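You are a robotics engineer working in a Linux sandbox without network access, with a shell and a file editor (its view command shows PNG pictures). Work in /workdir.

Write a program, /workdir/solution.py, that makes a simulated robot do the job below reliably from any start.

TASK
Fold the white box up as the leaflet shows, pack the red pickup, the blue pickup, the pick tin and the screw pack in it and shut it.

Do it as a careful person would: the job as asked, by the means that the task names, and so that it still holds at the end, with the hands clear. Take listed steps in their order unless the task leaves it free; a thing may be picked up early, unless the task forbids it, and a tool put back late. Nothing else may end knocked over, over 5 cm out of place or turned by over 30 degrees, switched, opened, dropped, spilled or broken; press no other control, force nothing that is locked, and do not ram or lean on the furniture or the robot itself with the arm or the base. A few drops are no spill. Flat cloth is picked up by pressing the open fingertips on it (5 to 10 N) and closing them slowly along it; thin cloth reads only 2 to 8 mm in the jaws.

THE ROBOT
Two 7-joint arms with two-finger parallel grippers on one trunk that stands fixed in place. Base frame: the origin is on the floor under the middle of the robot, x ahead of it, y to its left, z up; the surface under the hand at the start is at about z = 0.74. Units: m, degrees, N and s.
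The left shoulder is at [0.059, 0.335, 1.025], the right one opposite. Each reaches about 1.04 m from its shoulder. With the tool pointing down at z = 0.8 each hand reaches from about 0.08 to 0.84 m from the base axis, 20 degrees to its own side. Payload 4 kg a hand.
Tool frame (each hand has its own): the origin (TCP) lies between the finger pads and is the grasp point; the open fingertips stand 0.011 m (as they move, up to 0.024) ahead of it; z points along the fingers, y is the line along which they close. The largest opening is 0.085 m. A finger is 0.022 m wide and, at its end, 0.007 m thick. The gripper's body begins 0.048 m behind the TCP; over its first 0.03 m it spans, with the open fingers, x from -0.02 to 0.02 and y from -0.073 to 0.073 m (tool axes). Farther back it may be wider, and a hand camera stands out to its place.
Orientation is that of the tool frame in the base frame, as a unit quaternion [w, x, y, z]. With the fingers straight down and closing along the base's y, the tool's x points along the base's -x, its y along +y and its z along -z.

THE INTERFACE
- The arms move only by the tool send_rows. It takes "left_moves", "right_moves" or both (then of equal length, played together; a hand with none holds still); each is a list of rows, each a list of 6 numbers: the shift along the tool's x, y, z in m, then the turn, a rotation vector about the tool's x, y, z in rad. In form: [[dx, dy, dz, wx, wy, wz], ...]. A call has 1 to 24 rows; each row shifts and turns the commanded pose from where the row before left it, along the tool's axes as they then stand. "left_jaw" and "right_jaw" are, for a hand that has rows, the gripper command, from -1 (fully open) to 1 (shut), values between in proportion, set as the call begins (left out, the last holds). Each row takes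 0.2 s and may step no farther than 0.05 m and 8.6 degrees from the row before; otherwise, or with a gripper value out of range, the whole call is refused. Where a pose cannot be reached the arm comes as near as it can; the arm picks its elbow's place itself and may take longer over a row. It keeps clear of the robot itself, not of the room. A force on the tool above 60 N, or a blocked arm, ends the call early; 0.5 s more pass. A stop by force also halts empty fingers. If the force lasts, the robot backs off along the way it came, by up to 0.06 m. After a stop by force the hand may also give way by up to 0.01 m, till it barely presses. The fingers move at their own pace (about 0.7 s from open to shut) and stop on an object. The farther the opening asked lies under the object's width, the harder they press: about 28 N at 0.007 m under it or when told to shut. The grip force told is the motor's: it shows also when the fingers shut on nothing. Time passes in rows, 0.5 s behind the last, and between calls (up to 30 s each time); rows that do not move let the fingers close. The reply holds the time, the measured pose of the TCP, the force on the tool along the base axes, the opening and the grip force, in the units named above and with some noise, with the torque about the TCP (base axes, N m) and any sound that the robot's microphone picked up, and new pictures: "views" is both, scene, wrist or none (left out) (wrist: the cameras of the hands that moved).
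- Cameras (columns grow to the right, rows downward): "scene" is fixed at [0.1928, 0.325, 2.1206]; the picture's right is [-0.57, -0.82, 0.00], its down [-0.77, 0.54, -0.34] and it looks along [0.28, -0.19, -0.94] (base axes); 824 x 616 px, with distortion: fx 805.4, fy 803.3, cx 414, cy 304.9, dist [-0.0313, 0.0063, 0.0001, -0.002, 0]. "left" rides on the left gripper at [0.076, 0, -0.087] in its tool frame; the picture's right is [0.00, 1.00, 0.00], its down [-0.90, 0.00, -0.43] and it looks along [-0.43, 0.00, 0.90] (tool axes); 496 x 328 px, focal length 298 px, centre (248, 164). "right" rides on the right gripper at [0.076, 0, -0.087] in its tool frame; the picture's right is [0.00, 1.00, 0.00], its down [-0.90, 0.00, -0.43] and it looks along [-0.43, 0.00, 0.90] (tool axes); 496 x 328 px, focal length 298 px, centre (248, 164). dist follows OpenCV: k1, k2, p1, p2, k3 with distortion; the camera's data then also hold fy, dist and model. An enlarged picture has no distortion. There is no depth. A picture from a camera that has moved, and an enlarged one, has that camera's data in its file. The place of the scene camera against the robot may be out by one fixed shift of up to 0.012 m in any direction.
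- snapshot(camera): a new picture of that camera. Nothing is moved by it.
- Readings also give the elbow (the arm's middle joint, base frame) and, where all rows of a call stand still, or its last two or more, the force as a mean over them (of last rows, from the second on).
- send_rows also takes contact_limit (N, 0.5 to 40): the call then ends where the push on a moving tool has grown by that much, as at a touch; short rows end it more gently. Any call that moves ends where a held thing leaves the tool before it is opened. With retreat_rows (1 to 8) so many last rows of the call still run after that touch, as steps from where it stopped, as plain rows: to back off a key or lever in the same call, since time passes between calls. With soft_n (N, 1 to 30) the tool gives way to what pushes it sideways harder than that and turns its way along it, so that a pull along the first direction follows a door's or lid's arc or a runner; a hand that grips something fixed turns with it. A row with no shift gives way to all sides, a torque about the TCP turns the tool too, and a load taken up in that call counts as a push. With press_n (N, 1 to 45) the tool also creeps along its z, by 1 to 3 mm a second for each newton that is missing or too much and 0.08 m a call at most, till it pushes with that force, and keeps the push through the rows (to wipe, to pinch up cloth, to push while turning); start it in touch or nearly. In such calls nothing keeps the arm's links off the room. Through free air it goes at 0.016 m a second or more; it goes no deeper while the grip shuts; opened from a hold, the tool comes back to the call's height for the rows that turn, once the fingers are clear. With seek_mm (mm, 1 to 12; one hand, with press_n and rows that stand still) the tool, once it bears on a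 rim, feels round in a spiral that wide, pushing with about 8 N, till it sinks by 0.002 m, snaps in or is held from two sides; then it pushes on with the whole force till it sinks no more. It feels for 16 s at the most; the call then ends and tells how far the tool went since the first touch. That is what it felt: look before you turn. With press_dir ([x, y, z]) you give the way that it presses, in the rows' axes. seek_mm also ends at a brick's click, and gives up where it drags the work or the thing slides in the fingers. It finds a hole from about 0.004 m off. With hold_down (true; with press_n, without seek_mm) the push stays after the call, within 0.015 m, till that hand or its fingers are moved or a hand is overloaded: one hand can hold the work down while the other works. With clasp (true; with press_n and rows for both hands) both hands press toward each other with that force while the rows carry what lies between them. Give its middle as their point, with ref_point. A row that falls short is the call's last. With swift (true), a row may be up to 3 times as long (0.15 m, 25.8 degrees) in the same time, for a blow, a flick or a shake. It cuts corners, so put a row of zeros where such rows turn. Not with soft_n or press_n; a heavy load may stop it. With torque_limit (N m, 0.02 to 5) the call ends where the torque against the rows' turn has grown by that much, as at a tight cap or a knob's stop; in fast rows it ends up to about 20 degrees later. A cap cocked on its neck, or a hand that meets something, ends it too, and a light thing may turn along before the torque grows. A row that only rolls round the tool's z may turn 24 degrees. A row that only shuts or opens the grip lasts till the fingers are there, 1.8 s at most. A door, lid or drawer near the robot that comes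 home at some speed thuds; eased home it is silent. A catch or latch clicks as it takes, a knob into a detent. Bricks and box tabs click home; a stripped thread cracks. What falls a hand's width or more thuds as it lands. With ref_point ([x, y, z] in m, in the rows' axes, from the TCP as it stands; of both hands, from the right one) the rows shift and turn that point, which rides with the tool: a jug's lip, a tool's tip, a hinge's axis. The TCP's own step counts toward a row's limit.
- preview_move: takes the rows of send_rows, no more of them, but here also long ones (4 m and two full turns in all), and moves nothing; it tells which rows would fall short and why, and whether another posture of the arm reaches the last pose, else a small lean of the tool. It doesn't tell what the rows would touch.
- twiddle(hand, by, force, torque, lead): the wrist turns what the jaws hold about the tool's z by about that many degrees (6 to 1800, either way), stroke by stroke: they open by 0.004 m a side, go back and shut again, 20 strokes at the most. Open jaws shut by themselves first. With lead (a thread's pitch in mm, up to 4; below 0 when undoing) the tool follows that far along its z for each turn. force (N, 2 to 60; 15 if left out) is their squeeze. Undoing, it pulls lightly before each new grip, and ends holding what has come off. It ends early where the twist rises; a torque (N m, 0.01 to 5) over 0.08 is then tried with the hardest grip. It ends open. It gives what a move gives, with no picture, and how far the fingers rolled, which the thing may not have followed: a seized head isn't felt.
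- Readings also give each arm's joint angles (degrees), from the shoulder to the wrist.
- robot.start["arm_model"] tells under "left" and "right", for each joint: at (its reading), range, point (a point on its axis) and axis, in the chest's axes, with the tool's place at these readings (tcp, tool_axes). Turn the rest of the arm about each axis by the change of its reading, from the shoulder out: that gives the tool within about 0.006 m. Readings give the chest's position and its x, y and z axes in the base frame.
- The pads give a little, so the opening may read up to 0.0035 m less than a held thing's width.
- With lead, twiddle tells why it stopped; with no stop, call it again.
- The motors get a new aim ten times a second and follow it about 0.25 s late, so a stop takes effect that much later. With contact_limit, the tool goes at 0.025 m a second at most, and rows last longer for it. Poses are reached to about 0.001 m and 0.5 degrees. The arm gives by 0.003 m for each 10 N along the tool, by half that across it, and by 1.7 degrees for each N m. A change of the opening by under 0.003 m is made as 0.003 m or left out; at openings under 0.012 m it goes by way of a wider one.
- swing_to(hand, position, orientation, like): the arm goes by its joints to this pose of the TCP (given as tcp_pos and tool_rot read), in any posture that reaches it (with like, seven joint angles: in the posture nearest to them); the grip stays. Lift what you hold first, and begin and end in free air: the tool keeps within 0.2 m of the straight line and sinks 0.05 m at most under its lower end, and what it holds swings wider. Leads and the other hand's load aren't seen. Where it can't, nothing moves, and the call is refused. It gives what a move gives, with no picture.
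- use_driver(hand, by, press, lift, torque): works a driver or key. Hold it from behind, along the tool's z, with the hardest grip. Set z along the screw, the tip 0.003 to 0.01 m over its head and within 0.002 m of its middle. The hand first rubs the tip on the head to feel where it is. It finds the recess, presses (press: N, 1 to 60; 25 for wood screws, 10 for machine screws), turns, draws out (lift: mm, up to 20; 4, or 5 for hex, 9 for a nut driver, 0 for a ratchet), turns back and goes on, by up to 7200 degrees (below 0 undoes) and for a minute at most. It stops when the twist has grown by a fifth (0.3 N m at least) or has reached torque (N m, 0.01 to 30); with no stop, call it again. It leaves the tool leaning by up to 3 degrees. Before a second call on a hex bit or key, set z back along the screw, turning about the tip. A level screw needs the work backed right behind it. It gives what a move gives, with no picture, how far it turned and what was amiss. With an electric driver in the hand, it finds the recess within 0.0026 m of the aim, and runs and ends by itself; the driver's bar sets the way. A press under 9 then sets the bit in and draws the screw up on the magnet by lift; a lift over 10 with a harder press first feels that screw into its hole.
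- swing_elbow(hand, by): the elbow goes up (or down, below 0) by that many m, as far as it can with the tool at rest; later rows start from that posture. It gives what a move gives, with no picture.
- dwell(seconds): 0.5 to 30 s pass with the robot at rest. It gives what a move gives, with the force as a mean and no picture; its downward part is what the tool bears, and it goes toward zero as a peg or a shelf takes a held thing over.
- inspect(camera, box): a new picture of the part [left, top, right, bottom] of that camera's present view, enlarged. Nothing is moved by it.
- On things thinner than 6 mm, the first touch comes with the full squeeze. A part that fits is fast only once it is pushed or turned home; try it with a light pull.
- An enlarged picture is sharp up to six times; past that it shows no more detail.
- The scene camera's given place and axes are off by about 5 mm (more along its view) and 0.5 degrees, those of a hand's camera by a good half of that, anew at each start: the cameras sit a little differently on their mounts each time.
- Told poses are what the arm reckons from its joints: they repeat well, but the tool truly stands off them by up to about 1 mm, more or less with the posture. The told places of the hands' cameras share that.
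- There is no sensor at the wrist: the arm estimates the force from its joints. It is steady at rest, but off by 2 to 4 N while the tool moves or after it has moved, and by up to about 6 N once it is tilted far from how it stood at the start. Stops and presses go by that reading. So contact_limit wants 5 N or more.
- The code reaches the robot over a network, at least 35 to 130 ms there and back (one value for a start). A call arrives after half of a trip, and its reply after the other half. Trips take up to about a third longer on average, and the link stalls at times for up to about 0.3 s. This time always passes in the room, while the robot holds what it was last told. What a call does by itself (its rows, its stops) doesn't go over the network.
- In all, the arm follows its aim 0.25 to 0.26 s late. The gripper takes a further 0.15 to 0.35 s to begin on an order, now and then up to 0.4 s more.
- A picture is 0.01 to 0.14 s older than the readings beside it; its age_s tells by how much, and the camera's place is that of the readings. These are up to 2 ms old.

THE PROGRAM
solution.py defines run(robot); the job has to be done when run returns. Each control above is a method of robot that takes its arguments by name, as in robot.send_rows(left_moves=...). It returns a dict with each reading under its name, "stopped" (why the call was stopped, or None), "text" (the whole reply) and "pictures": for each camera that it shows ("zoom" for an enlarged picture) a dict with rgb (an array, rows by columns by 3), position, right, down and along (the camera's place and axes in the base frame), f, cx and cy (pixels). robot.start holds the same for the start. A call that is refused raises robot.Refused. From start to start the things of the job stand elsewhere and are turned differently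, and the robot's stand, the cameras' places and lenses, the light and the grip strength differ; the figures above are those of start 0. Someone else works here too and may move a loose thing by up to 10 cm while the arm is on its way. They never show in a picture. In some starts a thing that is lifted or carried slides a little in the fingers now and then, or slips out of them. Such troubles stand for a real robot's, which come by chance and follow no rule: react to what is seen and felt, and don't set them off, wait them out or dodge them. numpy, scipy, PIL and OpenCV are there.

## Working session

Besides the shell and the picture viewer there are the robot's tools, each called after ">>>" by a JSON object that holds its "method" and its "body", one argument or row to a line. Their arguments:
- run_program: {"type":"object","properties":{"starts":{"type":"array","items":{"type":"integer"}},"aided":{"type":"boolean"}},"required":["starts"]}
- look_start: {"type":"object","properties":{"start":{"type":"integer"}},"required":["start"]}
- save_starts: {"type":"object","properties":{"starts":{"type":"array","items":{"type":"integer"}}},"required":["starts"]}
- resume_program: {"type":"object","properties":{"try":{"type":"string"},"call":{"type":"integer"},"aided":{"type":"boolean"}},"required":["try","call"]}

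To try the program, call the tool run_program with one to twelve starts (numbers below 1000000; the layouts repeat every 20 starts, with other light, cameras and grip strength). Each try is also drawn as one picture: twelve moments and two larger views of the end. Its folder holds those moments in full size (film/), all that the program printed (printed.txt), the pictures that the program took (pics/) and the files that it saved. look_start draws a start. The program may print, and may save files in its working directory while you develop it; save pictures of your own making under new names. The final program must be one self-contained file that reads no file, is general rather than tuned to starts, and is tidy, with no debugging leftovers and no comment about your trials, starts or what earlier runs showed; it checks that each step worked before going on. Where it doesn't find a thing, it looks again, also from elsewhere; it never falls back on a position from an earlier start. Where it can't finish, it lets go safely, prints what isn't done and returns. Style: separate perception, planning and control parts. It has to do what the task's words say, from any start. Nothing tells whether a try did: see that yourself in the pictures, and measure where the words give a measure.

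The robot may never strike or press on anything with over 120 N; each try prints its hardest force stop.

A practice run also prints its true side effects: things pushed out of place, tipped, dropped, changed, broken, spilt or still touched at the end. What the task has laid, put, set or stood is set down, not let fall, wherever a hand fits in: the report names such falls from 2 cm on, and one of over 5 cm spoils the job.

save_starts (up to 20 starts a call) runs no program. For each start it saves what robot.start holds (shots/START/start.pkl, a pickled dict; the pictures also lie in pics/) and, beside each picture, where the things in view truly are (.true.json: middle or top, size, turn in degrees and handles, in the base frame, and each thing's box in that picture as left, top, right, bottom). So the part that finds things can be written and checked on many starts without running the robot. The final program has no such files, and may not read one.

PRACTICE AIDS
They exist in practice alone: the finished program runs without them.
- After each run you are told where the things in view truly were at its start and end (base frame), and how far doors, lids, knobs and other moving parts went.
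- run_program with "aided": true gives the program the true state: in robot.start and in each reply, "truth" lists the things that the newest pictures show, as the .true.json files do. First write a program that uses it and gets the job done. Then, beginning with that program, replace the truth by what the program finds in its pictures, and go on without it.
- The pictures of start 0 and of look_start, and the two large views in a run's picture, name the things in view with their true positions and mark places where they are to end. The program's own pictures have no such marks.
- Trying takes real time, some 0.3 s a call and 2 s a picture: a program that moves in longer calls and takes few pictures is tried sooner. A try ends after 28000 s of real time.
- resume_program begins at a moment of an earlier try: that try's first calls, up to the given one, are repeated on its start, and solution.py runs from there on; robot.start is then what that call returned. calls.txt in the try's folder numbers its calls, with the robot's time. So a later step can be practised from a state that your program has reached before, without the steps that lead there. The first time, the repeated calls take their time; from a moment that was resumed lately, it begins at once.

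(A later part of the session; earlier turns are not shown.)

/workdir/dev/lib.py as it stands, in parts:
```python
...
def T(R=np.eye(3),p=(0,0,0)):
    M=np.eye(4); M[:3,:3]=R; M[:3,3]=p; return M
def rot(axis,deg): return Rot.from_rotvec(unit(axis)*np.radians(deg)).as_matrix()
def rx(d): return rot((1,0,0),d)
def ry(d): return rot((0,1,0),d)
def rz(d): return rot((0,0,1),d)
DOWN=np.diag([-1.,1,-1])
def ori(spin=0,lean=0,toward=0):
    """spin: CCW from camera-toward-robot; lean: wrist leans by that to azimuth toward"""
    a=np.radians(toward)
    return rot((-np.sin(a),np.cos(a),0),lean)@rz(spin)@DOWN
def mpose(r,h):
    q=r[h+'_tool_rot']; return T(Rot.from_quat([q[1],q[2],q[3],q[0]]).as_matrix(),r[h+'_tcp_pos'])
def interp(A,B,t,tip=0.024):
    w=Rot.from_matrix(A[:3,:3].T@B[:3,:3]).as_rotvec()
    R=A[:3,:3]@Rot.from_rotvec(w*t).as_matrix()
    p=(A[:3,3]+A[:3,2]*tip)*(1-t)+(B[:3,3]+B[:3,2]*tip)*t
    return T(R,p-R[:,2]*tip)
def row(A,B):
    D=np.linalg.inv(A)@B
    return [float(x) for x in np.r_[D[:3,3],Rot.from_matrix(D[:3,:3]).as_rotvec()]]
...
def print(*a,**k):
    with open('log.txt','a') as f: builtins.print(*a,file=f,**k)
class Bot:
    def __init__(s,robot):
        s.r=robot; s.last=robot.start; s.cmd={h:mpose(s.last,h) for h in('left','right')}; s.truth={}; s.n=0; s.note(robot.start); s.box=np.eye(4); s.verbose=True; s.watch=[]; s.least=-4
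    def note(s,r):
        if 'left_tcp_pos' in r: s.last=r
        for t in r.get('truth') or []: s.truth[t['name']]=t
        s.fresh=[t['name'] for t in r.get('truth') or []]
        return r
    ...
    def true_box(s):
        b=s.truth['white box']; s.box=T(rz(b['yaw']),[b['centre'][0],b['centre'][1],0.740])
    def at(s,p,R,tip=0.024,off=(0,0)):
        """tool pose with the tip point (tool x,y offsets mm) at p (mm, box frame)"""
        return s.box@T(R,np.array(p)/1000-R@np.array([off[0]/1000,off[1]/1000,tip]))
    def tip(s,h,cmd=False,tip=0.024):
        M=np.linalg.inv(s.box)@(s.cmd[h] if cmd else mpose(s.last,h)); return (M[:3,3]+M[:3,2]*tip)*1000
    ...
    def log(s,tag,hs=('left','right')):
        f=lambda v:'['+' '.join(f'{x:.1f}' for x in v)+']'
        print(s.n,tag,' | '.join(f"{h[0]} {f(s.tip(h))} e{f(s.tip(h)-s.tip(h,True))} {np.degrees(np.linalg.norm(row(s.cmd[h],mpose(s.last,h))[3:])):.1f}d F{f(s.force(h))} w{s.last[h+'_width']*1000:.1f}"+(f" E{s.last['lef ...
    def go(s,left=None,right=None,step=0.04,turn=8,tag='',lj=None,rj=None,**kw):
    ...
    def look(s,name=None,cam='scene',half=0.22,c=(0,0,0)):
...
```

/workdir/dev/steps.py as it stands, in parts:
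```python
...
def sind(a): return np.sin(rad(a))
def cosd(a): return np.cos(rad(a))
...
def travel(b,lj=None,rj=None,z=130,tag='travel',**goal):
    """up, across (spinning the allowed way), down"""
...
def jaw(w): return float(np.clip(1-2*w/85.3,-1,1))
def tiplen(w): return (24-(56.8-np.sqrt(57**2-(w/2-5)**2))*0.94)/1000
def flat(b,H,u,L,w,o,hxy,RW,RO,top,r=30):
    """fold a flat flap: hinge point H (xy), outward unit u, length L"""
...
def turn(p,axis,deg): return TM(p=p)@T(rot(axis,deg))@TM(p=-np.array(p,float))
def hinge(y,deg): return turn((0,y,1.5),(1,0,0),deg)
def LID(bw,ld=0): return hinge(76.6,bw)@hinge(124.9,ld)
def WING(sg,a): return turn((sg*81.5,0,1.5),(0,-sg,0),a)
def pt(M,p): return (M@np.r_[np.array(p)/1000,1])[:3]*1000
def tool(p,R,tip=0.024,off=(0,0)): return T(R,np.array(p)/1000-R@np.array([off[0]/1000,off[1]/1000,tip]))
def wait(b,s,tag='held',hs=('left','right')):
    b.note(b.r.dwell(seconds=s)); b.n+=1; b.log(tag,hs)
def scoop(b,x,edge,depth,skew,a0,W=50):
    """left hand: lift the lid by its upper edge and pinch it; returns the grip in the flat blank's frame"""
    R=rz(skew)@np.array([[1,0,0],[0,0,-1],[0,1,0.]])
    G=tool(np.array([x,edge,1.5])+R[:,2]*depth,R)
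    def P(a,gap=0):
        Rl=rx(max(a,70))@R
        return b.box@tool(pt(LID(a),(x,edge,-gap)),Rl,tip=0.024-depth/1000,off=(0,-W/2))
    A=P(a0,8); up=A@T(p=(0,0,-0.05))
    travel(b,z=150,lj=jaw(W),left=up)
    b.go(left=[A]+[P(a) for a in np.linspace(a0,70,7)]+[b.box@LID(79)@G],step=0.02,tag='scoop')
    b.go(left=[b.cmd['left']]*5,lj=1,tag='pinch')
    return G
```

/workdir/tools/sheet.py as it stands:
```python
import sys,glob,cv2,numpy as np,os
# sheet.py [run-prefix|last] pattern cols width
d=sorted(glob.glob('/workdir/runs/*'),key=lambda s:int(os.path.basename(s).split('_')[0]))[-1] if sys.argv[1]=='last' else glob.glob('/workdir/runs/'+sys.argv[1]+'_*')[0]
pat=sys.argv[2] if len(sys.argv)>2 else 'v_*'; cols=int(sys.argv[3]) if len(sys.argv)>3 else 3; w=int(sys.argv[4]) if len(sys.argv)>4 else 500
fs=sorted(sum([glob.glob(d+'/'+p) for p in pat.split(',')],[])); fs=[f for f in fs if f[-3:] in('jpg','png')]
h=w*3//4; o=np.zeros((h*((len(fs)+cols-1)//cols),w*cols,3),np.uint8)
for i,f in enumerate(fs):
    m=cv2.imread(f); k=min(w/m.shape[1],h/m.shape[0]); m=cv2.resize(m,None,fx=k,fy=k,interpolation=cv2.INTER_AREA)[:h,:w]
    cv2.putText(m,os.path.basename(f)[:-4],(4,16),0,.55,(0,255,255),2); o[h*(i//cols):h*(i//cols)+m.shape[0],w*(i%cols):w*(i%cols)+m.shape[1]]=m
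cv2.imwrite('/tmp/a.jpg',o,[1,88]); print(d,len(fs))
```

View /workdir/runs/034_start2/film.png

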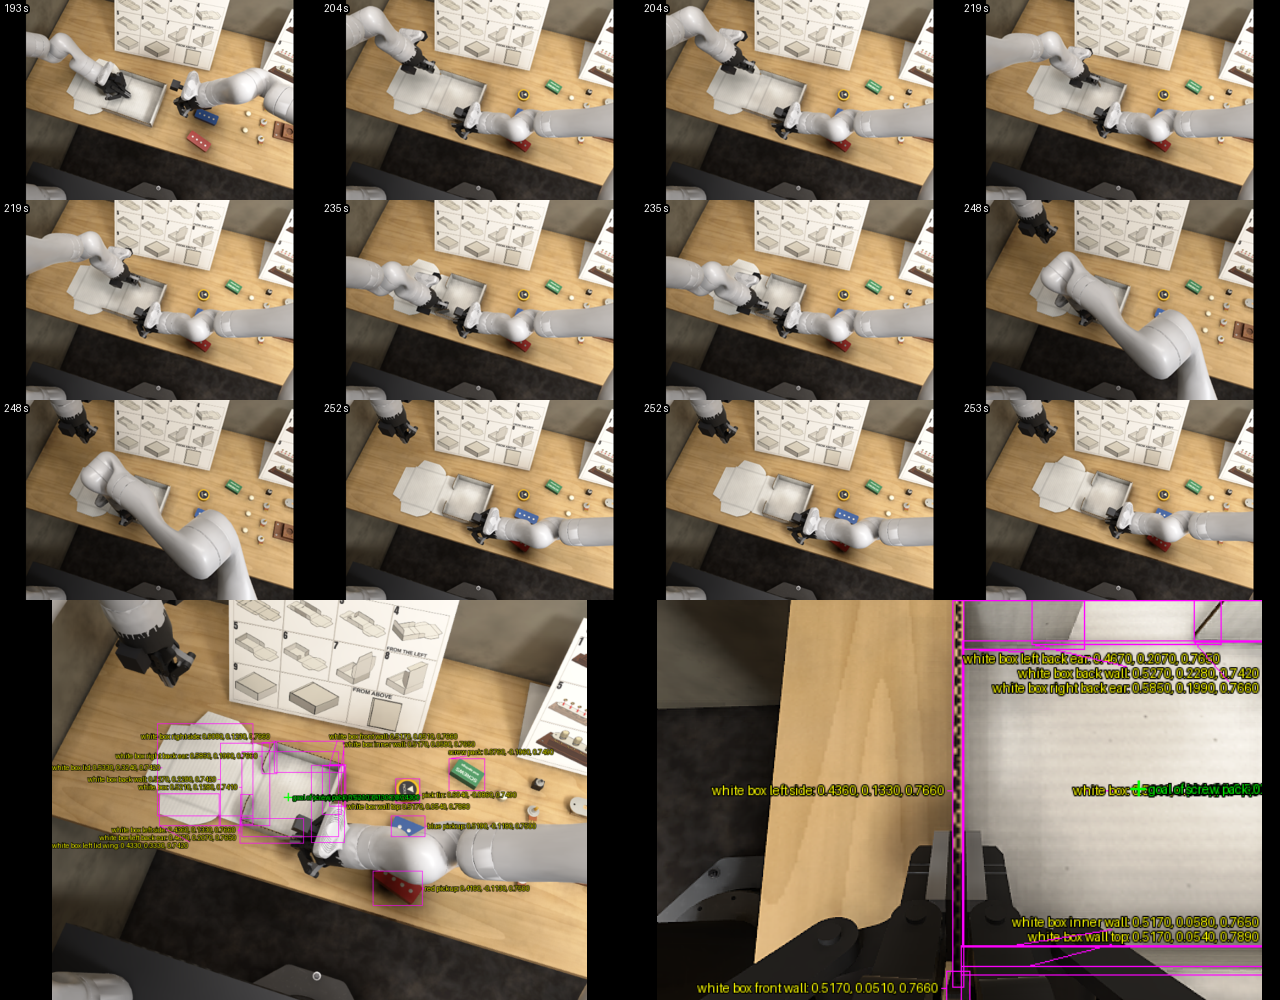

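```bash
cd /workdir
cat > dev/e2.py <<'EOF'
def run(robot):
    b=Bot(robot); b.watch=['left lid wing','right lid wing','lid flap','back wall','lid']
    b.look(); b.true_box()
    R=ori(111); n=np.array([-sind(21),cosd(21),0]); x=-104; e=252.7
    A=lambda d,z:b.at(np.array([x,e+d,z])+n*11,R)
    travel(b,z=90,lj=1,left=A(6,10))
    b.go(left=A(6,-5),contact_limit=6,step=0.002,tag='table')
    z=b.tip('left')[2]
    def P(a):
        p=pt(LID(a),(x,e-np.interp(a,[0,25,50],[8,8,0]),1.5)); lag=np.interp(a,[25,60],[0,15])
        return b.at(p+n*11+[0,1.5*sind(a),z-1.5-lag],R)
    b.go(left=[A(6,z),P(0)],step=0.004,tag='load')
    b.go(left=[P(a) for a in (3,6,10,15)],step=0.008,tag='lift')
    b.go(left=[P(a) for a in range(20,51,10)],step=0.015,tag='lift')
    b.go(left=[P(a) for a in range(60,91,10)]+[P(96)],step=0.015,tag='lift')
    wait(b,4)
    b.look('up',c=(0,50,80))
    b.go(left=[P(a) for a in range(90,29,-10)]+[P(30)@T(p=(0,0,-0.06))],step=0.03,tag='rel')
    a0=30
    for sg in (-1,1):
        G=scoop(b,sg*107,251.5,20,-sg*10,a0)
        b.go(left=[b.box@LID(86)@WING(sg,a)@G for a in range(0,105,8)],step=0.015,tag='wing')
        wait(b,3); b.look(f'w{sg}',c=(0,50,80))
        b.go(left=[b.box@LID(86-(104-a)/2)@WING(sg,a)@G for a in range(104,55,-8)],step=0.015,tag='back')
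        b.go(left=[b.cmd['left']]*3,lj=jaw(30),tag='open')
        b.go(left=b.cmd['left']@T(p=(0,0,-0.06)),tag='out')
    G=scoop(b,20,307,24,0,30)
    F=lambda t:b.box@LID(80-30*t/108)@hinge(267.8,t)@G
    b.go(left=[F(t) for t in range(0,109,6)],step=0.015,tag='flap')
    wait(b,3); b.look('f',c=(0,50,80))
    b.go(left=[b.box@LID(50)@hinge(267.8,t)@G for t in range(108,59,-8)],step=0.015,tag='back')
    b.go(left=[b.cmd['left']]*3,lj=jaw(30),tag='open')
    b.go(left=b.cmd['left']@T(p=(0,0,-0.06)),tag='out')
    b.go(left=b.at((-50,280,260),ori(180)),tag='away')
    b.look('end',c=(0,50,80))
EOF
./mk dev/steps.py dev/e2.py
```

```text
(no output)
```

>>> {"method": "resume_program", "body": {
  "try": "033_start2",
  "call": 110,
  "aided": true
}}

```text
start 2: the program ran to its end; ended at 333 s after 40 calls; force stops 0; side effects: order box left side is still touched; picture: runs/035_start2/film.png
truly, at the start (base frame, m): white box middle [0.504, 0.146, 0.741], turned -2.0 degrees; red pickup middle [0.416, -0.113, 0.75], turned 70.0 degrees; white box inside top [0.504, 0.147, 0.743], turned -2.0 degrees; blue pickup middle [0.518, -0.115, 0.75], turned 83.0 degrees; pick tin middle [0.604, -0.086, 0.749], turned -160.0 degrees; screw pack middle [0.676, -0.196, 0.749], turned 71.0 degrees; cream dome knob middle [0.51, -0.275, 0.749], turned 90.0 degrees; white box back wall middle [0.508, 0.246, 0.741], turned to -0.0 degrees (shut 90.0, open 0.0); control pot middle [0.489, -0.341, 0.756], turned -82.0 degrees; cream dome knob middle [0.58, -0.275, 0.749], turned 90.0 degrees; white box left back ear middle [0.397, 0.25, 0.741], turned to 0.0 degrees (shut 90.0, open 0.0); control pot middle [0.559, -0.338, 0.756], turned -102.0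 degrees; white box lid middle [0.512, 0.342, 0.741], turned to 0.0 degrees (shut 90.0, open 0.0); white box left lid wing middle [0.412, 0.349, 0.741], turned to 0.0 degrees (shut 90.0, open 0.0); white box left side middle [0.393, 0.15, 0.741], turned to 0.0 degrees (shut 90.0, open 0.0); white box right back ear middle [0.618, 0.241, 0.741], turned to 0.0 degrees (shut 90.0, open 0.0)
truly, at the end (base frame, m): white box middle [0.507, 0.148, 0.742], turned -3.0 degrees; red pickup middle [0.416, -0.113, 0.75], turned 70.0 degrees; white box inside top [0.507, 0.15, 0.743], turned -3.0 degrees; blue pickup middle [0.519, -0.118, 0.75], turned 83.0 degrees; pick tin middle [0.604, -0.086, 0.749], turned -160.0 degrees; screw pack middle [0.676, -0.196, 0.749], turned 71.0 degrees; white box left side middle [0.421, 0.152, 0.766], turned to 90.0 degrees (shut 90.0, open 0.0); white box inner wall middle [0.504, 0.078, 0.767], turned to 99.5 degrees (shut 90.0, open 0.0); white box wall top middle [0.504, 0.075, 0.79], turned to 79.5 degrees (shut 90.0, open 0.0); white box front wall middle [0.504, 0.071, 0.766], turned to 89.5 degrees (shut 90.0, open 0.0); white box left back ear middle [0.451, 0.226, 0.766], turned to 84.5 degrees (shut 90.0, open 0.0); white box back wall middle [0.512, 0.249, 0.742], turned to 0.1 degrees (shut 90.0, open 0.0); white box right side middle [0.594, 0.144, 0.766], turned to 88.8 degrees (shut 90.0, open 0.0); white box right back ear middle [0.571, 0.22, 0.766], turned to 85.8 degrees (shut 90.0, open 0.0); white box left lid wing middle [0.417, 0.351, 0.753], turned to 1.3 degrees (shut 90.0, open 0.0); white box lid middle [0.517, 0.343, 0.752], turned to 8.6 degrees (shut 90.0, open 0.0)
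truly, parts that move: white box back wall turns from 90 (shut) to 0 (open) degrees: -0 at the start, -0.3 to 8 on the way, 0.1 at the end; white box left back ear turns from 90 (shut) to 0 (open) degrees: 0 at the start, -0.7 to 145.1 on the way, 84.5 at the end; white box lid turns from 90 (shut) to 0 (open) degrees: 0 at the start, 0 to 9 on the way, 8.6 at the end; white box left lid wing turns from 90 (shut) to 0 (open) degrees: 0 at the start, 0 to 1.3 on the way, 1.3 at the end; white box left side turns from 90 (shut) to 0 (open) degrees: 0 at the start, 0 to 90.1 on the way, 90 at the end; white box right back ear turns from 90 (shut) to 0 (open) degrees: 0 at the start, -1.1 to 147.5 on the way, 85.8 at the end; white box right side turns from 90 (shut) to 0 (open) degrees: 88.8 at the start, 88.8 to 88.8 on the way, 88.8 at the end; white box wall top turns from 90 (shut) to 0 (open) degrees: 79.5 at the start, 79.5 to 79.5 on the way, 79.5 at the end
```

```bash
cd /workdir && ./pr . 230 | grep -v "^    {" ; python3 tools/sheet.py last 'v_*' 4 450
```

```text
3 travel l [-108.3 268.9 8.6] e[-0.3 -0.1 -1.4] 0.2d F[0.7 -0.4 -1.3] E0.40  l.lid wing=0 lid flap=-0 back wall=-0 lid=0
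4 table l [-108.3 269.0 -0.5] e[-0.3 -0.0 0.0] 0.2d F[-1.2 1.4 0.9] E0.40 STOP7 l.lid wing=0 lid flap=-0 back wall=-0 lid=0
5 load l [-108.1 258.3 -0.1] e[-0.1 3.3 0.4] 0.5d F[0.3 6.9 1.3] E0.39  l.lid wing=0 lid flap=-0 back wall=0 lid=0
6 lift l [-108.2 252.5 43.7] e[-0.2 2.8 0.7] 0.4d F[0.6 5.5 1.6] E0.38  l.lid wing=1 lid flap=-0 back wall=8 lid=9
7 lift l [-108.6 201.0 123.6] e[-0.6 -0.3 -0.1] 0.2d F[1.7 1.1 -1.0] E0.35  l.lid wing=1 back wall=-0 lid=8
8 lift l [-108.5 70.1 159.0] e[-0.6 0.1 -0.6] 0.2d F[-1.6 0.8 0.9] E0.31  l.lid wing=1 back wall=-0 lid=8
9 held l [-108.5 70.4 159.2] e[-0.6 0.4 -0.4] 0.2d F[-1.6 0.9 1.0] E0.31 | r [-86.1 -8.1 24.5] e[-0.3 -0.0 0.1] 0.1d F[-0.8 0.3 0.5] w2.9  l.lid wing=1 back wall=-0 lid=8
11 rel l [-109.1 234.9 142.6] e[-1.2 0.3 0.4] 0.0d F[0.5 2.1 0.3] E0.36  l.lid wing=1 lid flap=-0 back wall=-0
12 travel l [-111.6 218.7 117.2] e[0.6 -0.8 0.2] 0.4d F[0.3 0.6 1.9] w49.6 E0.39  l.lid wing=1 lid flap=-0 back wall=0 lid=8
13 scoop l [-103.5 106.0 154.3] e[-0.0 -0.2 0.5] 0.3d F[0.0 -0.3 -0.2] w49.6 E0.33  l.lid wing=1 back wall=0 lid=8
14 pinch l [-103.5 106.0 154.3] e[-0.0 -0.2 0.5] 0.3d F[-0.1 -0.3 -0.3] E0.33  l.lid wing=1 back wall=0 lid=8
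15 wing l [-76.5 66.9 158.0] e[-0.4 0.7 0.2] 0.3d F[0.4 1.8 0.9] E0.23  l.lid wing=1 back wall=0 lid=8
16 held l [-76.7 66.8 158.3] e[-0.6 0.7 0.5] 0.3d F[0.4 1.8 0.8] E0.23 | r [-86.1 -8.1 24.5] e[-0.3 -0.0 0.1] 0.1d F[0.3 -0.5 0.1] w2.9  l.lid wing=1 back wall=0 lid=8
18 back l [-94.9 133.2 147.9] e[-1.1 -0.1 0.8] 0.4d F[-0.2 0.1 -0.2] E0.34  l.lid wing=1 back wall=0 lid=8
19 open l [-93.8 134.0 147.7] e[0.1 0.7 0.6] 0.4d F[0.6 -0.1 0.7] w30.0 E0.34  l.lid wing=1 back wall=0 lid=8
20 out l [-100.5 154.3 203.8] e[-0.8 0.9 0.5] 0.3d F[0.1 -1.9 0.8] w30.0 E0.34  l.lid wing=1 back wall=0 lid=8
21 travel l [111.2 220.3 117.7] e[-1.0 0.9 0.7] 0.2d F[-1.6 -0.4 1.9] w49.9 E0.40  r.lid wing=0 lid flap=-0 back wall=0 lid=8
22 scoop l [102.8 107.1 154.5] e[-0.7 0.9 0.6] 0.1d F[-1.2 -0.4 1.3] w49.9 E0.31  r.lid wing=0 back wall=0 lid=8
23 pinch l [102.7 107.1 154.4] e[-0.8 0.9 0.5] 0.1d F[-1.2 -0.2 1.4] E0.31  r.lid wing=0 back wall=0 lid=8
24 wing l [75.0 67.5 158.8] e[-1.2 1.4 1.0] 0.3d F[0.3 0.4 1.1] E0.29  l.lid wing=1 r.lid wing=0 back wall=0
25 held l [75.2 67.3 158.9] e[-0.9 1.2 1.1] 0.2d F[0.4 0.8 1.2] E0.29 | r [-86.1 -8.0 24.5] e[-0.3 0.1 0.1] 0.1d F[-0.5 -1.2 0.9] w2.9  l.lid wing=1 r.lid wing=0 back wall=0
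27 back l [93.6 134.7 148.2] e[-0.2 1.3 1.1] 0.1d F[1.8 -0.4 0.7] E0.39  r.lid wing=0 back wall=0 lid=8
28 open l [93.5 134.8 148.0] e[-0.3 1.4 0.9] 0.2d F[1.5 -0.3 0.9] w30.0 E0.39  r.lid wing=0 back wall=0 lid=8
29 out l [98.9 155.4 204.7] e[-0.7 1.9 1.4] 0.1d F[-0.7 0.2 1.5] w30.0 E0.40  l.lid wing=1 r.lid wing=0 back wall=0
30 travel l [19.2 268.0 142.6] e[-0.8 1.7 1.1] 0.2d F[-2.1 -1.2 1.2] w49.9 E0.42  lid flap=-0 back wall=0 lid=8
31 scoop l [19.7 118.1 206.4] e[-0.3 2.1 2.3] 0.3d F[2.6 0.1 0.8] w49.9 E0.33  l.lid wing=1 back wall=0 lid=8
32 pinch l [19.7 117.8 206.0] e[-0.3 1.8 1.9] 0.3d F[1.5 -1.4 0.0] E0.33  l.lid wing=1 back wall=0 lid=9
33 flap l [19.7 186.9 155.4] e[-0.3 1.5 1.7] 0.3d F[0.3 0.7 2.1] E0.07  r.lid wing=0 back wall=0 lid=9
34 held l [19.6 186.8 155.5] e[-0.4 1.4 1.8] 0.2d F[-0.5 -0.4 -0.4] E0.07 | r [-86.1 -8.0 24.5] e[-0.3 0.1 0.1] 0.1d F[-0.6 -0.8 0.1] w2.9  r.lid wing=0 back wall=0 lid=9
36 back l [19.2 195.7 163.7] e[-0.8 1.4 1.5] 0.1d F[-1.1 -0.1 0.0] E0.26  lid flap=-0 back wall=0 lid=9
37 open l [19.2 195.8 164.1] e[-0.8 1.5 1.9] 0.1d F[-1.1 -0.6 1.2] w30.0 E0.26  lid flap=-0 back wall=0 lid=9
38 out l [19.2 175.3 220.4] e[-0.8 1.5 1.8] 0.2d F[0.9 -0.5 0.8] w30.0 E0.26  l.lid wing=1 back wall=0 lid=9
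39 away l [-50.3 281.8 261.6] e[-0.3 1.8 1.6] 0.2d F[0.7 -0.1 0.5] w30.0 E0.35  l.lid wing=1 back wall=0 lid=9
/workdir/runs/035_start2 5
```

```bash
cd /workdir && python3 - <<'EOF'
import re
s=open('dev/steps.py').read()
i=s.index('def scoop')
s=s[:i]+'''def scoop(b,x,edge,depth,skew,a0,W=50,tilt=0):
    """left hand: lift the lid by its upper edge and pinch it; returns the grip in the flat blank's frame"""
    R=rz(skew)@np.array([[1,0,0],[0,0,-1],[0,1,0.]])
    G=tool(np.array([x,edge,1.5])+R[:,2]*depth,R)
    K=lambda a:turn((0,-78,0),(1,0,0),tilt*np.clip((50-a)/35,0,1))
    def P(a,gap=0):
        Rl=rx(max(a,70))@R
        return b.box@tool(pt(K(a)@LID(a),(x,edge,1.5))+[0,gap,0],Rl,tip=0.024-depth/1000,off=(0,-W/2))
    H0=np.linalg.inv(b.box)@b.cmd['right']
    H=lambda a:b.box@K(a)@H0
    if tilt: b.go(right=H(a0),step=0.005,turn=3,tag='tilt')
    A=P(a0,12); up=A@T(p=(0,0,-0.05))
    travel(b,z=150,lj=jaw(W),left=up)
    b.go(left=A,tag='down')
    aa=np.linspace(a0,70,int((70-a0)/6)+1)
    b.go(left=[P(a) for a in aa]+[b.box@LID(79)@G],right=[H(a) for a in aa],step=0.02,tag='scoop')
    b.go(left=[b.cmd['left']]*5,lj=1,tag='pinch')
    return G
'''
open('dev/steps.py','w').write(s)
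s=open('dev/e2.py').read()
i=s.index("    R=ori(111)"); j=s.index("    for sg in (-1,1):")
s=s[:i]+s[j:]
s=s.replace("G=scoop(b,sg*107,251.5,20,-sg*10,a0)","G=scoop(b,sg*107,251.5,20,-sg*10,-3 if sg<0 else 30,tilt=10*(sg<0))\n        if sg<0: b.go(left=b.box@LID(90)@G,step=0.01,tag='up'); wait(b,3)")
open('dev/e2.py','w').write(s)
EOF
./mk dev/steps.py dev/e2.py
```

```text
(no output)
```

>>> {"method": "resume_program", "body": {
  "try": "033_start2",
  "call": 110,
  "aided": true
}}

```text
start 2: the program ran to its end; ended at 319 s after 37 calls; force stops 0; side effects: order box left side is still touched; picture: runs/036_start2/film.png
truly, at the start (base frame, m): white box middle [0.504, 0.146, 0.741], turned -2.0 degrees; red pickup middle [0.416, -0.113, 0.75], turned 70.0 degrees; white box inside top [0.504, 0.147, 0.743], turned -2.0 degrees; blue pickup middle [0.518, -0.115, 0.75], turned 83.0 degrees; pick tin middle [0.604, -0.086, 0.749], turned -160.0 degrees; screw pack middle [0.676, -0.196, 0.749], turned 71.0 degrees; cream dome knob middle [0.51, -0.275, 0.749], turned 90.0 degrees; white box back wall middle [0.508, 0.246, 0.741], turned to -0.0 degrees (shut 90.0, open 0.0); control pot middle [0.489, -0.341, 0.756], turned -82.0 degrees; cream dome knob middle [0.58, -0.275, 0.749], turned 90.0 degrees; white box left back ear middle [0.397, 0.25, 0.741], turned to 0.0 degrees (shut 90.0, open 0.0); control pot middle [0.559, -0.338, 0.756], turned -102.0 degrees; white box lid middle [0.512, 0.342, 0.741], turned to 0.0 degrees (shut 90.0, open 0.0); white box left lid wing middle [0.412, 0.349, 0.741], turned to 0.0 degrees (shut 90.0, open 0.0); white box left side middle [0.393, 0.15, 0.741], turned to 0.0 degrees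 (shut 90.0, open 0.0); white box right back ear middle [0.618, 0.241, 0.741], turned to 0.0 degrees (shut 90.0, open 0.0)
truly, at the end (base frame, m): white box middle [0.506, 0.148, 0.742], turned -3.0 degrees; red pickup middle [0.416, -0.113, 0.75], turned 70.0 degrees; white box inside top [0.506, 0.149, 0.743], turned -3.0 degrees; blue pickup middle [0.519, -0.118, 0.75], turned 83.0 degrees; pick tin middle [0.604, -0.086, 0.749], turned -160.0 degrees; screw pack middle [0.676, -0.196, 0.749], turned 71.0 degrees; white box left side middle [0.42, 0.152, 0.766], turned to 90.1 degrees (shut 90.0, open 0.0); white box inner wall middle [0.503, 0.078, 0.767], turned to 99.5 degrees (shut 90.0, open 0.0); white box wall top middle [0.503, 0.074, 0.791], turned to 79.5 degrees (shut 90.0, open 0.0); white box front wall middle [0.503, 0.071, 0.766], turned to 89.5 degrees (shut 90.0, open 0.0); white box left back ear middle [0.451, 0.226, 0.765], turned to 86.1 degrees (shut 90.0, open 0.0); white box back wall middle [0.511, 0.243, 0.757], turned to 39.1 degrees (shut 90.0, open 0.0); white box lid flap middle [0.517, 0.369, 0.882], turned to 59.6 degrees (shut 90.0, open 0.0); white box right side middle [0.593, 0.143, 0.766], turned to 88.8 degrees (shut 90.0, open 0.0); white box right back ear middle [0.57, 0.22, 0.766], turned to 85.8 degrees (shut 90.0, open 0.0); white box left lid wing middle [0.423, 0.314, 0.831], turned to 57.2 degrees (shut 90.0, open 0.0)
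truly, parts that move: white box back wall turns from 90 (shut) to 0 (open) degrees: -0 at the start, -1.4 to 85.9 on the way, 39.1 at the end; white box left back ear turns from 90 (shut) to 0 (open) degrees: 0 at the start, 0 to 89.3 on the way, 86.1 at the end; white box lid turns from 90 (shut) to 0 (open) degrees: 0 at the start, -0.5 to 11.3 on the way, 0.3 at the end; white box left lid wing turns from 90 (shut) to 0 (open) degrees: 0 at the start, 0 to 103.7 on the way, 57.2 at the end; white box left side turns from 90 (shut) to 0 (open) degrees: 0 at the start, 0 to 90.3 on the way, 90.1 at the end; white box right back ear turns from 90 (shut) to 0 (open) degrees: 0 at the start, 0 to 86.1 on the way, 85.8 at the end; white box inner wall turns from 90 (shut) to 0 (open) degrees: 99.5 at the start, 99.5 to 99.5 on the way, 99.5 at the end; white box wall top turns from 90 (shut) to 0 (open) degrees: 79.5 at the start, 79.5 to 79.5 on the way, 79.5 at the end
```

```bash
cd /workdir && ./pr . 230 | grep -v "^    {" ; python3 tools/sheet.py last 'v_*' 4 450
```

```text
3 tilt r [-86.2 -12.8 36.6] e[-0.4 0.6 0.4] 0.2d F[0.4 0.6 1.0] w2.9  l.lid wing=0 r.lid wing=0 back wall=-1
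4 travel l [-113.0 246.8 85.1] e[-0.8 0.6 -0.8] 0.2d F[0.9 1.2 2.2] w49.6 E0.41  l.lid wing=0 lid flap=-0 back wall=-1 lid=-0
5 down l [-104.1 229.3 39.0] e[-0.6 -0.1 -0.7] 0.1d F[1.8 1.1 0.7] w49.6 E0.43  l.lid wing=0 lid flap=-0 back wall=-1 lid=-0
6 scoop l [-103.8 106.3 153.8] e[-0.3 0.1 -0.0] 0.3d F[1.9 0.9 0.1] w49.6 E0.33 | r [-85.9 -8.0 24.7] e[-0.1 0.1 0.3] 0.3d F[1.9 -0.9 2.2] w3.2  l.lid wing=0 lid flap=-0 back wall=62 lid=11
7 pinch l [-104.1 107.2 154.1] e[-0.5 1.0 0.2] 0.4d F[1.2 1.6 0.6] w3.2 E0.33  l.lid wing=0 lid flap=-0 back wall=74 lid=6
8 up l [-103.8 77.0 157.6] e[-0.3 0.4 0.9] 0.4d F[0.5 1.9 4.1] w3.2 E0.30  l.lid wing=0 lid flap=-0 back wall=85 lid=6
9 held l [-103.7 76.9 157.6] e[-0.2 0.3 0.9] 0.3d F[0.4 1.5 4.9] w3.2 E0.30 | r [-86.6 -8.0 24.7] e[-0.8 0.1 0.2] 0.5d F[-0.3 -1.2 0.9] w2.9  l.lid wing=0 lid flap=-0 back wall=86 lid=5
10 wing l [-77.6 67.5 158.4] e[-1.4 1.4 0.6] 0.3d F[-1.7 1.9 2.6] w3.2 E0.22  l.lid wing=104 lid flap=-0 back wall=84 lid=2
11 held l [-77.3 67.6 158.5] e[-1.1 1.4 0.7] 0.4d F[-1.5 1.9 0.7] w3.2 E0.22 | r [-86.4 -8.0 24.5] e[-0.6 0.1 0.1] 0.6d F[2.7 0.6 1.5] w2.9  l.lid wing=104 lid flap=-0 back wall=84 lid=2
13 back l [-94.6 134.4 147.6] e[-0.8 1.1 0.5] 0.2d F[-0.8 -0.7 -0.1] w2.9 E0.33  l.lid wing=56 lid flap=-0 back wall=61 lid=2
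14 open l [-94.5 134.6 147.6] e[-0.7 1.3 0.5] 0.2d F[-0.7 -0.6 0.8] w30.0 E0.33  l.lid wing=56 lid flap=-0 back wall=52 lid=2
15 out l [-100.5 154.9 204.4] e[-0.9 1.4 1.0] 0.2d F[-0.3 -0.5 0.2] w30.0 E0.34  l.lid wing=57 lid flap=-0 back wall=37
16 travel l [112.3 227.5 126.1] e[0.1 0.8 0.9] 0.2d F[0.8 -1.0 0.9] w49.9 E0.40  r.lid wing=0 lid flap=-0 back wall=37 lid=-0
17 down l [103.4 210.7 79.7] e[-0.1 0.8 0.7] 0.2d F[0.2 -0.4 0.0] w49.9 E0.39  r.lid wing=0 lid flap=-0 back wall=37 lid=-0
18 scoop l [102.9 107.0 155.2] e[-0.7 0.8 1.4] 0.1d F[0.2 0.2 0.4] w49.9 E0.30 | r [-86.9 -7.6 24.2] e[-1.1 0.5 -0.2] 0.5d F[-0.8 0.1 3.2] w2.9  l.lid wing=57 r.lid wing=0 lid flap=-0 back wall=68 lid=4
19 pinch l [103.3 107.5 154.9] e[-0.2 1.3 1.1] 0.1d F[0.0 -0.4 -0.2] w2.9 E0.30  l.lid wing=57 r.lid wing=-0 lid flap=-0 back wall=75 lid=4
20 wing l [76.1 68.5 159.4] e[-0.1 2.4 1.6] 0.2d F[2.1 0.6 2.0] w3.2 E0.28  l.lid wing=57 r.lid wing=103 lid flap=-0 back wall=81 lid=6
21 held l [76.0 68.5 159.5] e[-0.2 2.4 1.7] 0.3d F[1.8 0.6 1.9] w3.2 E0.28 | r [-86.5 -7.9 24.4] e[-0.7 0.2 -0.1] 0.5d F[-1.5 0.4 2.5] w3.2  l.lid wing=57 r.lid wing=103 lid flap=-0 back wall=80 lid=6
23 back l [93.2 135.3 148.3] e[-0.6 1.9 1.2] 0.3d F[0.9 0.6 0.0] w2.9 E0.38  l.lid wing=57 r.lid wing=56 lid flap=-0 back wall=60 lid=3
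24 open l [93.5 135.5 148.6] e[-0.3 2.1 1.5] 0.3d F[1.6 1.4 1.8] w30.0 E0.38  r.lid wing=56 lid flap=-0 back wall=52 lid=2
25 out l [99.5 155.2 205.2] e[-0.2 1.8 1.9] 0.2d F[0.1 -1.6 0.6] w30.0 E0.39  r.lid wing=56 lid flap=-0 back wall=38
26 travel l [19.8 274.9 151.5] e[-0.2 1.4 1.8] 0.3d F[0.2 -0.1 2.5] w49.9 E0.42  r.lid wing=56 lid flap=-0 back wall=38 lid=-0
27 down l [20.3 257.6 104.2] e[0.3 1.2 1.5] 0.4d F[-1.0 -1.7 1.0] w49.9 E0.42  l.lid wing=57 r.lid wing=56 lid flap=-0 back wall=36 lid=-0
28 scoop l [20.2 117.6 205.9] e[0.2 1.7 1.8] 0.3d F[1.0 1.7 1.2] w49.9 E0.32 | r [-86.5 -7.8 24.3] e[-0.7 0.3 -0.1] 0.4d F[-1.1 0.1 2.8] w2.9  l.lid wing=57 r.lid wing=56 lid flap=0 back wall=69 lid=4
29 pinch l [20.4 117.9 206.1] e[0.4 1.9 2.0] 0.1d F[1.1 2.0 1.6] w2.9 E0.32  l.lid wing=57 r.lid wing=56 lid flap=-0 back wall=74 lid=5
30 flap l [20.2 186.3 155.2] e[0.2 0.9 1.5] 0.4d F[-0.4 -2.6 0.5] w3.2 E0.06  l.lid wing=57 r.lid wing=56 lid flap=107 back wall=46 lid=3
31 held l [20.2 186.2 155.0] e[0.2 0.8 1.3] 0.4d F[-0.3 -2.6 0.6] w3.2 E0.06 | r [-86.2 -6.3 25.1] e[-0.4 1.8 0.7] 1.0d F[-0.3 3.0 0.1] w3.2  l.lid wing=57 r.lid wing=56 lid flap=107 back wall=46 lid=3
33 back l [20.4 195.6 164.1] e[0.4 1.3 1.9] 0.2d F[0.9 -1.3 0.1] w3.2 E0.25  l.lid wing=57 r.lid wing=56 lid flap=60 back wall=48 lid=2
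34 open l [20.3 195.6 165.0] e[0.3 1.3 2.8] 0.2d F[2.9 -1.0 -1.7] w30.0 E0.25  l.lid wing=57 r.lid wing=56 lid flap=60 back wall=39 lid=0
35 out l [19.8 176.3 219.9] e[-0.2 2.6 1.3] 0.2d F[-0.1 0.3 2.6] w30.0 E0.25  r.lid wing=56 lid flap=60 back wall=39 lid=0
36 away l [-49.9 282.0 261.8] e[0.1 2.0 1.8] 0.5d F[-0.0 -1.4 -1.6] w30.0 E0.34  l.lid wing=57 lid flap=60 back wall=39
/workdir/runs/036_start2 4
```

View /tmp/a.jpg

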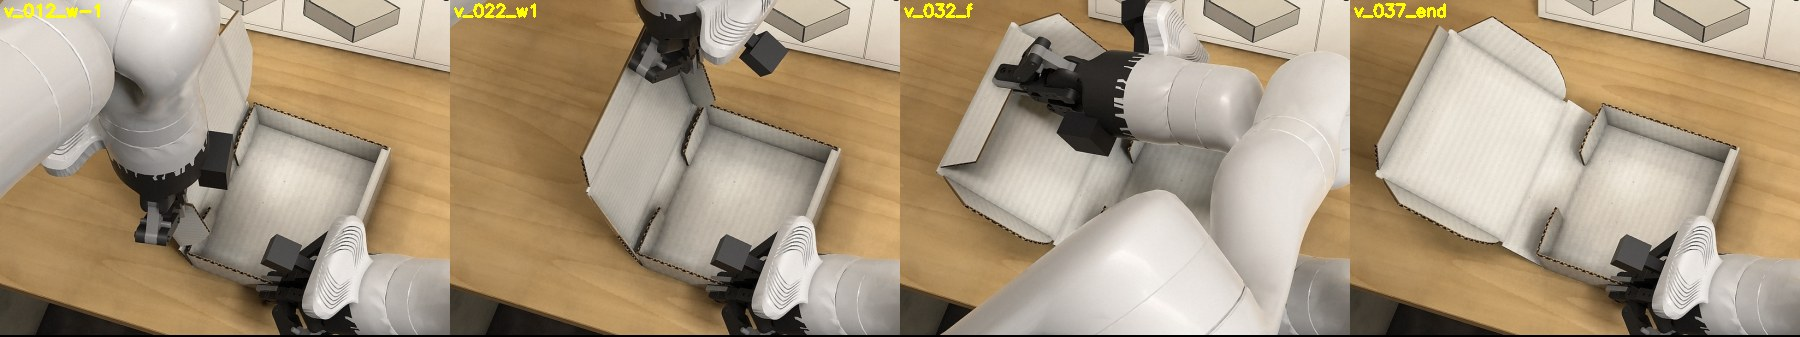

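```bash
cd /workdir && cp dev/e2.py dev/e_lid.py && tail -1 runs/036_start2/calls.txt
```

```text
147 319.1 s inspect
```

```bash
cd /workdir && python3 - <<'EOF'
import json
t={x['name']:x for x in json.load(open(f'shots/2/pics/000_scene.true.json'))['things']}
for n in('red pickup','blue pickup','pick tin','screw pack','white box inside'): print(t[n])
EOF
cat > dev/e2.py <<'EOF'
def run(robot):
    b=Bot(robot); b.watch=[]
    b.go(right=[b.cmd['right']]*3,rj=jaw(25),tag='open')
    b.go(right=b.cmd['right']@T(p=(0,0,-0.06)),tag='out')
    travel(b,z=150,right=b.at((-150,-450,250),ori(-90)))
    b.note(robot.snapshot(camera='scene')); b.true_box()
    inv=np.linalg.inv(b.box); byaw=b.truth['white box']['yaw']
    items={n:dict(b.truth[n]) for n in('red pickup','blue pickup','pick tin','screw pack')}
    for n,w,xy,sp in(('pick tin',48,(48,29),0),('screw pack',36,(45,-28),-90),('red pickup',38,(-27,30),0),('blue pickup',38,(-27,-27),0)):
        t=items[n]; p=(inv@np.r_[t['centre'],1])[:3]*1000
        s=(t['yaw']-byaw)%180-180 if n!='pick tin' else -90
        tl=tiplen(w)
        travel(b,z=90,rj=jaw(w+20),right=b.at((p[0],p[1],50),ori(s),tl))
        wait(b,1,'empty',['right'])
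        b.go(right=b.at((p[0],p[1],3),ori(s),tl),step=0.02,tag='down')
        b.go(right=[b.cmd['right']]*4,rj=jaw(w-4),tag='grip'); print(b.last['right_finger_force'])
        b.go(right=b.at((p[0],p[1],50),ori(s),tl),step=0.02,tag='up')
        wait(b,1,'full',['right'])
        travel(b,z=90,right=b.at((*xy,40),ori(sp),tl))
        b.go(right=b.at((*xy,6.5),ori(sp),tl),step=0.01,tag='set')
        b.go(right=[b.cmd['right']]*3,rj=jaw(w+6),tag='open')
        b.go(right=b.at((*xy,90),ori(sp),tl),step=0.02,tag='up')
    travel(b,z=150,right=b.at((-150,-300,200),ori(-90)))
    b.look('end',c=(0,50,50))
EOF
./mk dev/steps.py dev/e2.py
```

```text
{'name': 'red pickup', 'centre': [0.416, -0.113, 0.75], 'size': [0.089, 0.038, 0.021], 'yaw': 70.0, 'tilt': 0, 'foot_top_z': [0.74, 0.761], 'box': [494, 402, 570, 470]}
{'name': 'blue pickup', 'centre': [0.518, -0.115, 0.75], 'size': [0.089, 0.038, 0.021], 'yaw': 83.0, 'tilt': 0, 'foot_top_z': [0.74, 0.761], 'box': [515, 332, 592, 388]}
{'name': 'pick tin', 'centre': [0.604, -0.086, 0.749], 'size': [0.048, 0.048, 0.019], 'yaw': -160.0, 'tilt': 0, 'foot_top_z': [0.74, 0.759], 'box': [529, 275, 566, 312]}
{'name': 'screw pack', 'centre': [0.676, -0.196, 0.749], 'size': [0.06, 0.036, 0.019], 'yaw': 71.0, 'tilt': 0, 'foot_top_z': [0.74, 0.759], 'box': [611, 244, 666, 293]}
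{'name': 'white box inside', 'top': [0.504, 0.147, 0.743], 'size': [0.146, 0.116], 'yaw': -2.0}
```

>>> {"method": "resume_program", "body": {
  "try": "036_start2",
  "call": 147,
  "aided": true
}}

```text
start 2: the program ran to its end; ended at 388 s after 49 calls; force stops 0; side effects: none; picture: runs/037_start2/film.png
truly, at the start (base frame, m): white box middle [0.504, 0.146, 0.741], turned -2.0 degrees; red pickup middle [0.416, -0.113, 0.75], turned 70.0 degrees; white box inside top [0.504, 0.147, 0.743], turned -2.0 degrees; blue pickup middle [0.518, -0.115, 0.75], turned 83.0 degrees; pick tin middle [0.604, -0.086, 0.749], turned -160.0 degrees; screw pack middle [0.676, -0.196, 0.749], turned 71.0 degrees; cream dome knob middle [0.51, -0.275, 0.749], turned 90.0 degrees; white box back wall middle [0.508, 0.246, 0.741], turned to -0.0 degrees (shut 90.0, open 0.0); control pot middle [0.489, -0.341, 0.756], turned -82.0 degrees; cream dome knob middle [0.58, -0.275, 0.749], turned 90.0 degrees; white box left back ear middle [0.397, 0.25, 0.741], turned to 0.0 degrees (shut 90.0, open 0.0); control pot middle [0.559, -0.338, 0.756], turned -102.0 degrees; white box lid middle [0.512, 0.342, 0.741], turned to 0.0 degrees (shut 90.0, open 0.0); white box left lid wing middle [0.412, 0.349, 0.741], turned to 0.0 degrees (shut 90.0, open 0.0); white box left side middle [0.393, 0.15, 0.741], turned to 0.0 degrees (shut 90.0, open 0.0); white box right back ear middle [0.618, 0.241, 0.741], turned to 0.0 degrees (shut 90.0, open 0.0)
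truly, at the end (base frame, m): white box middle [0.507, 0.148, 0.741], turned -3.0 degrees; red pickup middle [0.416, -0.113, 0.75], turned 70.0 degrees; white box inside top [0.507, 0.15, 0.743], turned -3.0 degrees; blue pickup middle [0.519, -0.118, 0.75], turned 83.0 degrees; pick tin middle [0.604, -0.086, 0.749], turned -160.0 degrees; screw pack middle [0.676, -0.196, 0.749], turned 71.0 degrees; white box lid flap middle [0.517, 0.37, 0.881], turned to 59.6 degrees (shut 90.0, open 0.0); white box left lid wing middle [0.423, 0.314, 0.831], turned to 57.2 degrees (shut 90.0, open 0.0); white box lid middle [0.515, 0.317, 0.817], turned to 0.1 degrees (shut 90.0, open 0.0); white box right lid wing middle [0.606, 0.306, 0.831], turned to 56.2 degrees (shut 90.0, open 0.0); white box back wall middle [0.511, 0.243, 0.757], turned to 39.0 degrees (shut 90.0, open 0.0); white box left back ear middle [0.451, 0.226, 0.765], turned to 86.1 degrees (shut 90.0, open 0.0); white box right back ear middle [0.57, 0.22, 0.766], turned to 85.8 degrees (shut 90.0, open 0.0); white box left side middle [0.42, 0.152, 0.766], turned to 90.1 degrees (shut 90.0, open 0.0); white box right side middle [0.593, 0.144, 0.766], turned to 88.8 degrees (shut 90.0, open 0.0); white box wall top middle [0.503, 0.074, 0.79], turned to 79.5 degrees (shut 90.0, open 0.0)
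truly, parts that move: white box back wall turns from 90 (shut) to 0 (open) degrees: -0 at the start, -1.4 to 85.9 on the way, 39 at the end; white box left back ear turns from 90 (shut) to 0 (open) degrees: 0 at the start, 0 to 89.3 on the way, 86.1 at the end; white box lid turns from 90 (shut) to 0 (open) degrees: 0 at the start, -0.5 to 11.3 on the way, 0.1 at the end; white box left lid wing turns from 90 (shut) to 0 (open) degrees: 0 at the start, 0 to 103.7 on the way, 57.2 at the end; white box left side turns from 90 (shut) to 0 (open) degrees: 0 at the start, 0 to 90.3 on the way, 90.1 at the end; white box right back ear turns from 90 (shut) to 0 (open) degrees: 0 at the start, 0 to 86.1 on the way, 85.8 at the end; white box inner wall turns from 90 (shut) to 0 (open) degrees: 99.5 at the start, 99.5 to 99.5 on the way, 99.5 at the end; white box wall top turns from 90 (shut) to 0 (open) degrees: 79.5 at the start, 79.5 to 79.5 on the way, 79.5 at the end
```

```bash
cd /workdir && ./pr . 130 | grep -vE "travel|up r" ; python3 tools/sheet.py last 'v_*' 1 700
```

```text
1 open r [420.1 145.1 763.8] e[0.2 0.2 -0.6] 0.3d F[0.3 1.3 -0.5] w24.8 
2 out r [417.8 102.3 806.5] e[-0.1 0.1 -0.0] 0.3d F[-2.4 0.8 0.7] w24.8 
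7 empty r [-140.8 -417.1 591.7] e[-249.9 -188.5 544.6] 29.5d F[-0.7 -0.6 0.0] w67.6 
8 down r [-140.2 -394.3 550.5] e[-249.3 -165.7 550.4] 29.4d F[-1.4 -1.5 -1.5] w67.6 
9 grip r [-140.1 -394.4 550.6] e[-249.2 -165.8 550.5] 29.5d F[-1.4 -1.3 -1.3] w43.7 
0.0
11 full r [-141.0 -417.1 591.9] e[-250.1 -188.5 544.8] 29.5d F[0.1 -0.5 -1.0] w43.7 
13 set r [-138.8 -401.9 565.7] e[-186.8 -430.9 562.1] 93.7d F[-1.7 -0.9 -0.2] w43.7 
14 open r [-138.8 -401.9 565.8] e[-186.8 -430.9 562.2] 93.7d F[-1.6 -0.5 -0.5] w53.6 
17 empty r [-329.1 -484.1 559.0] e[-515.8 -149.5 510.2] 50.7d F[0.1 1.9 -0.5] w56.9 
18 down r [-327.3 -459.5 518.4] e[-514.1 -124.8 516.6] 50.7d F[-1.3 2.2 -1.4] w56.9 
19 grip r [-327.3 -459.6 518.6] e[-514.1 -124.9 516.8] 50.7d F[-1.3 2.4 -1.2] w31.6 
0.1
21 full r [-329.2 -484.8 559.2] e[-516.0 -150.1 510.4] 50.7d F[-0.5 -0.3 0.5] w31.6 
23 set r [-326.8 -467.6 532.4] e[-371.8 -439.6 527.1] 64.1d F[-0.4 -0.6 0.2] w31.6 
24 open r [-326.8 -467.4 532.6] e[-371.8 -439.4 527.3] 64.1d F[-0.2 -0.4 0.1] w41.5 
27 empty r [-336.6 -487.1 563.8] e[-259.4 -221.7 515.3] 51.7d F[-0.8 0.7 -1.4] w57.6 
28 down r [-334.2 -462.3 523.9] e[-256.9 -196.9 522.4] 51.7d F[-0.2 -0.5 0.5] w57.6 
29 grip r [-334.3 -462.0 524.2] e[-257.1 -196.6 522.7] 51.7d F[0.0 -0.4 0.3] w33.6 
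0.0
31 full r [-337.0 -487.3 563.8] e[-259.7 -221.9 515.3] 51.7d F[0.5 1.3 0.5] w33.6 
33 set r [-333.7 -469.6 536.4] e[-306.7 -499.6 531.4] 148.9d F[-0.4 -0.0 1.1] w33.6 
34 open r [-333.8 -469.7 536.7] e[-306.8 -499.7 531.6] 148.8d F[-0.2 -0.1 0.8] w43.7 
37 empty r [-436.8 -394.7 622.6] e[-462.8 -129.7 574.1] 104.6d F[-0.2 0.9 0.3] w57.6 
38 down r [-434.3 -368.4 582.9] e[-460.2 -103.4 581.4] 104.6d F[0.7 -0.5 -0.1] w57.6 
39 grip r [-434.2 -368.4 583.0] e[-460.1 -103.4 581.5] 104.6d F[0.7 -0.2 0.1] w33.6 
0.1
41 full r [-437.2 -394.2 622.7] e[-463.1 -129.2 574.2] 104.6d F[0.1 0.4 0.3] w33.6 
43 set r [-434.4 -376.9 596.1] e[-407.4 -349.9 591.1] 166.2d F[0.3 -0.8 -0.7] w33.6 
44 open r [-434.4 -376.9 596.1] e[-407.4 -349.9 591.1] 166.2d F[0.4 -0.9 -0.7] w43.7 
    {'lid flap': 59.6, 'l.lid wing': 57.2, 'lid': 0.1, 'r.lid wing': 56.2, 'back wall': 39.0, 'l.back ear': 86.1, 'right
/workdir/runs/037_start2 1
```

```bash
cd /workdir && python3 - <<'EOF'
s=open('dev/lib.py').read()
s=s.replace("""                return r
        if s.verbose: s.log(tag,list(W))
""","""                return r
            for h in W:
                d=row(s.cmd[h],mpose(r,h))
                if np.linalg.norm(d[:3])>0.03 or np.linalg.norm(d[3:])>0.12:
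                    s.log(tag,list(W)); print(r['text'][:600]); raise RuntimeError('off path '+tag)
        if s.verbose: s.log(tag,list(W))
""")
s=s.replace("s.least=-4\n","s.least=-4\n    box=None\n").replace("s.box=np.eye(4); ","")
open('dev/lib.py','w').write(s)
s=open('dev/e2.py').read()
s=s.replace("b.watch=[]\n","b.watch=[]; b.look(); b.true_box()\n")
open('dev/e2.py','w').write(s)
EOF
./mk dev/steps.py dev/e2.py
```

```text
(no output)
```

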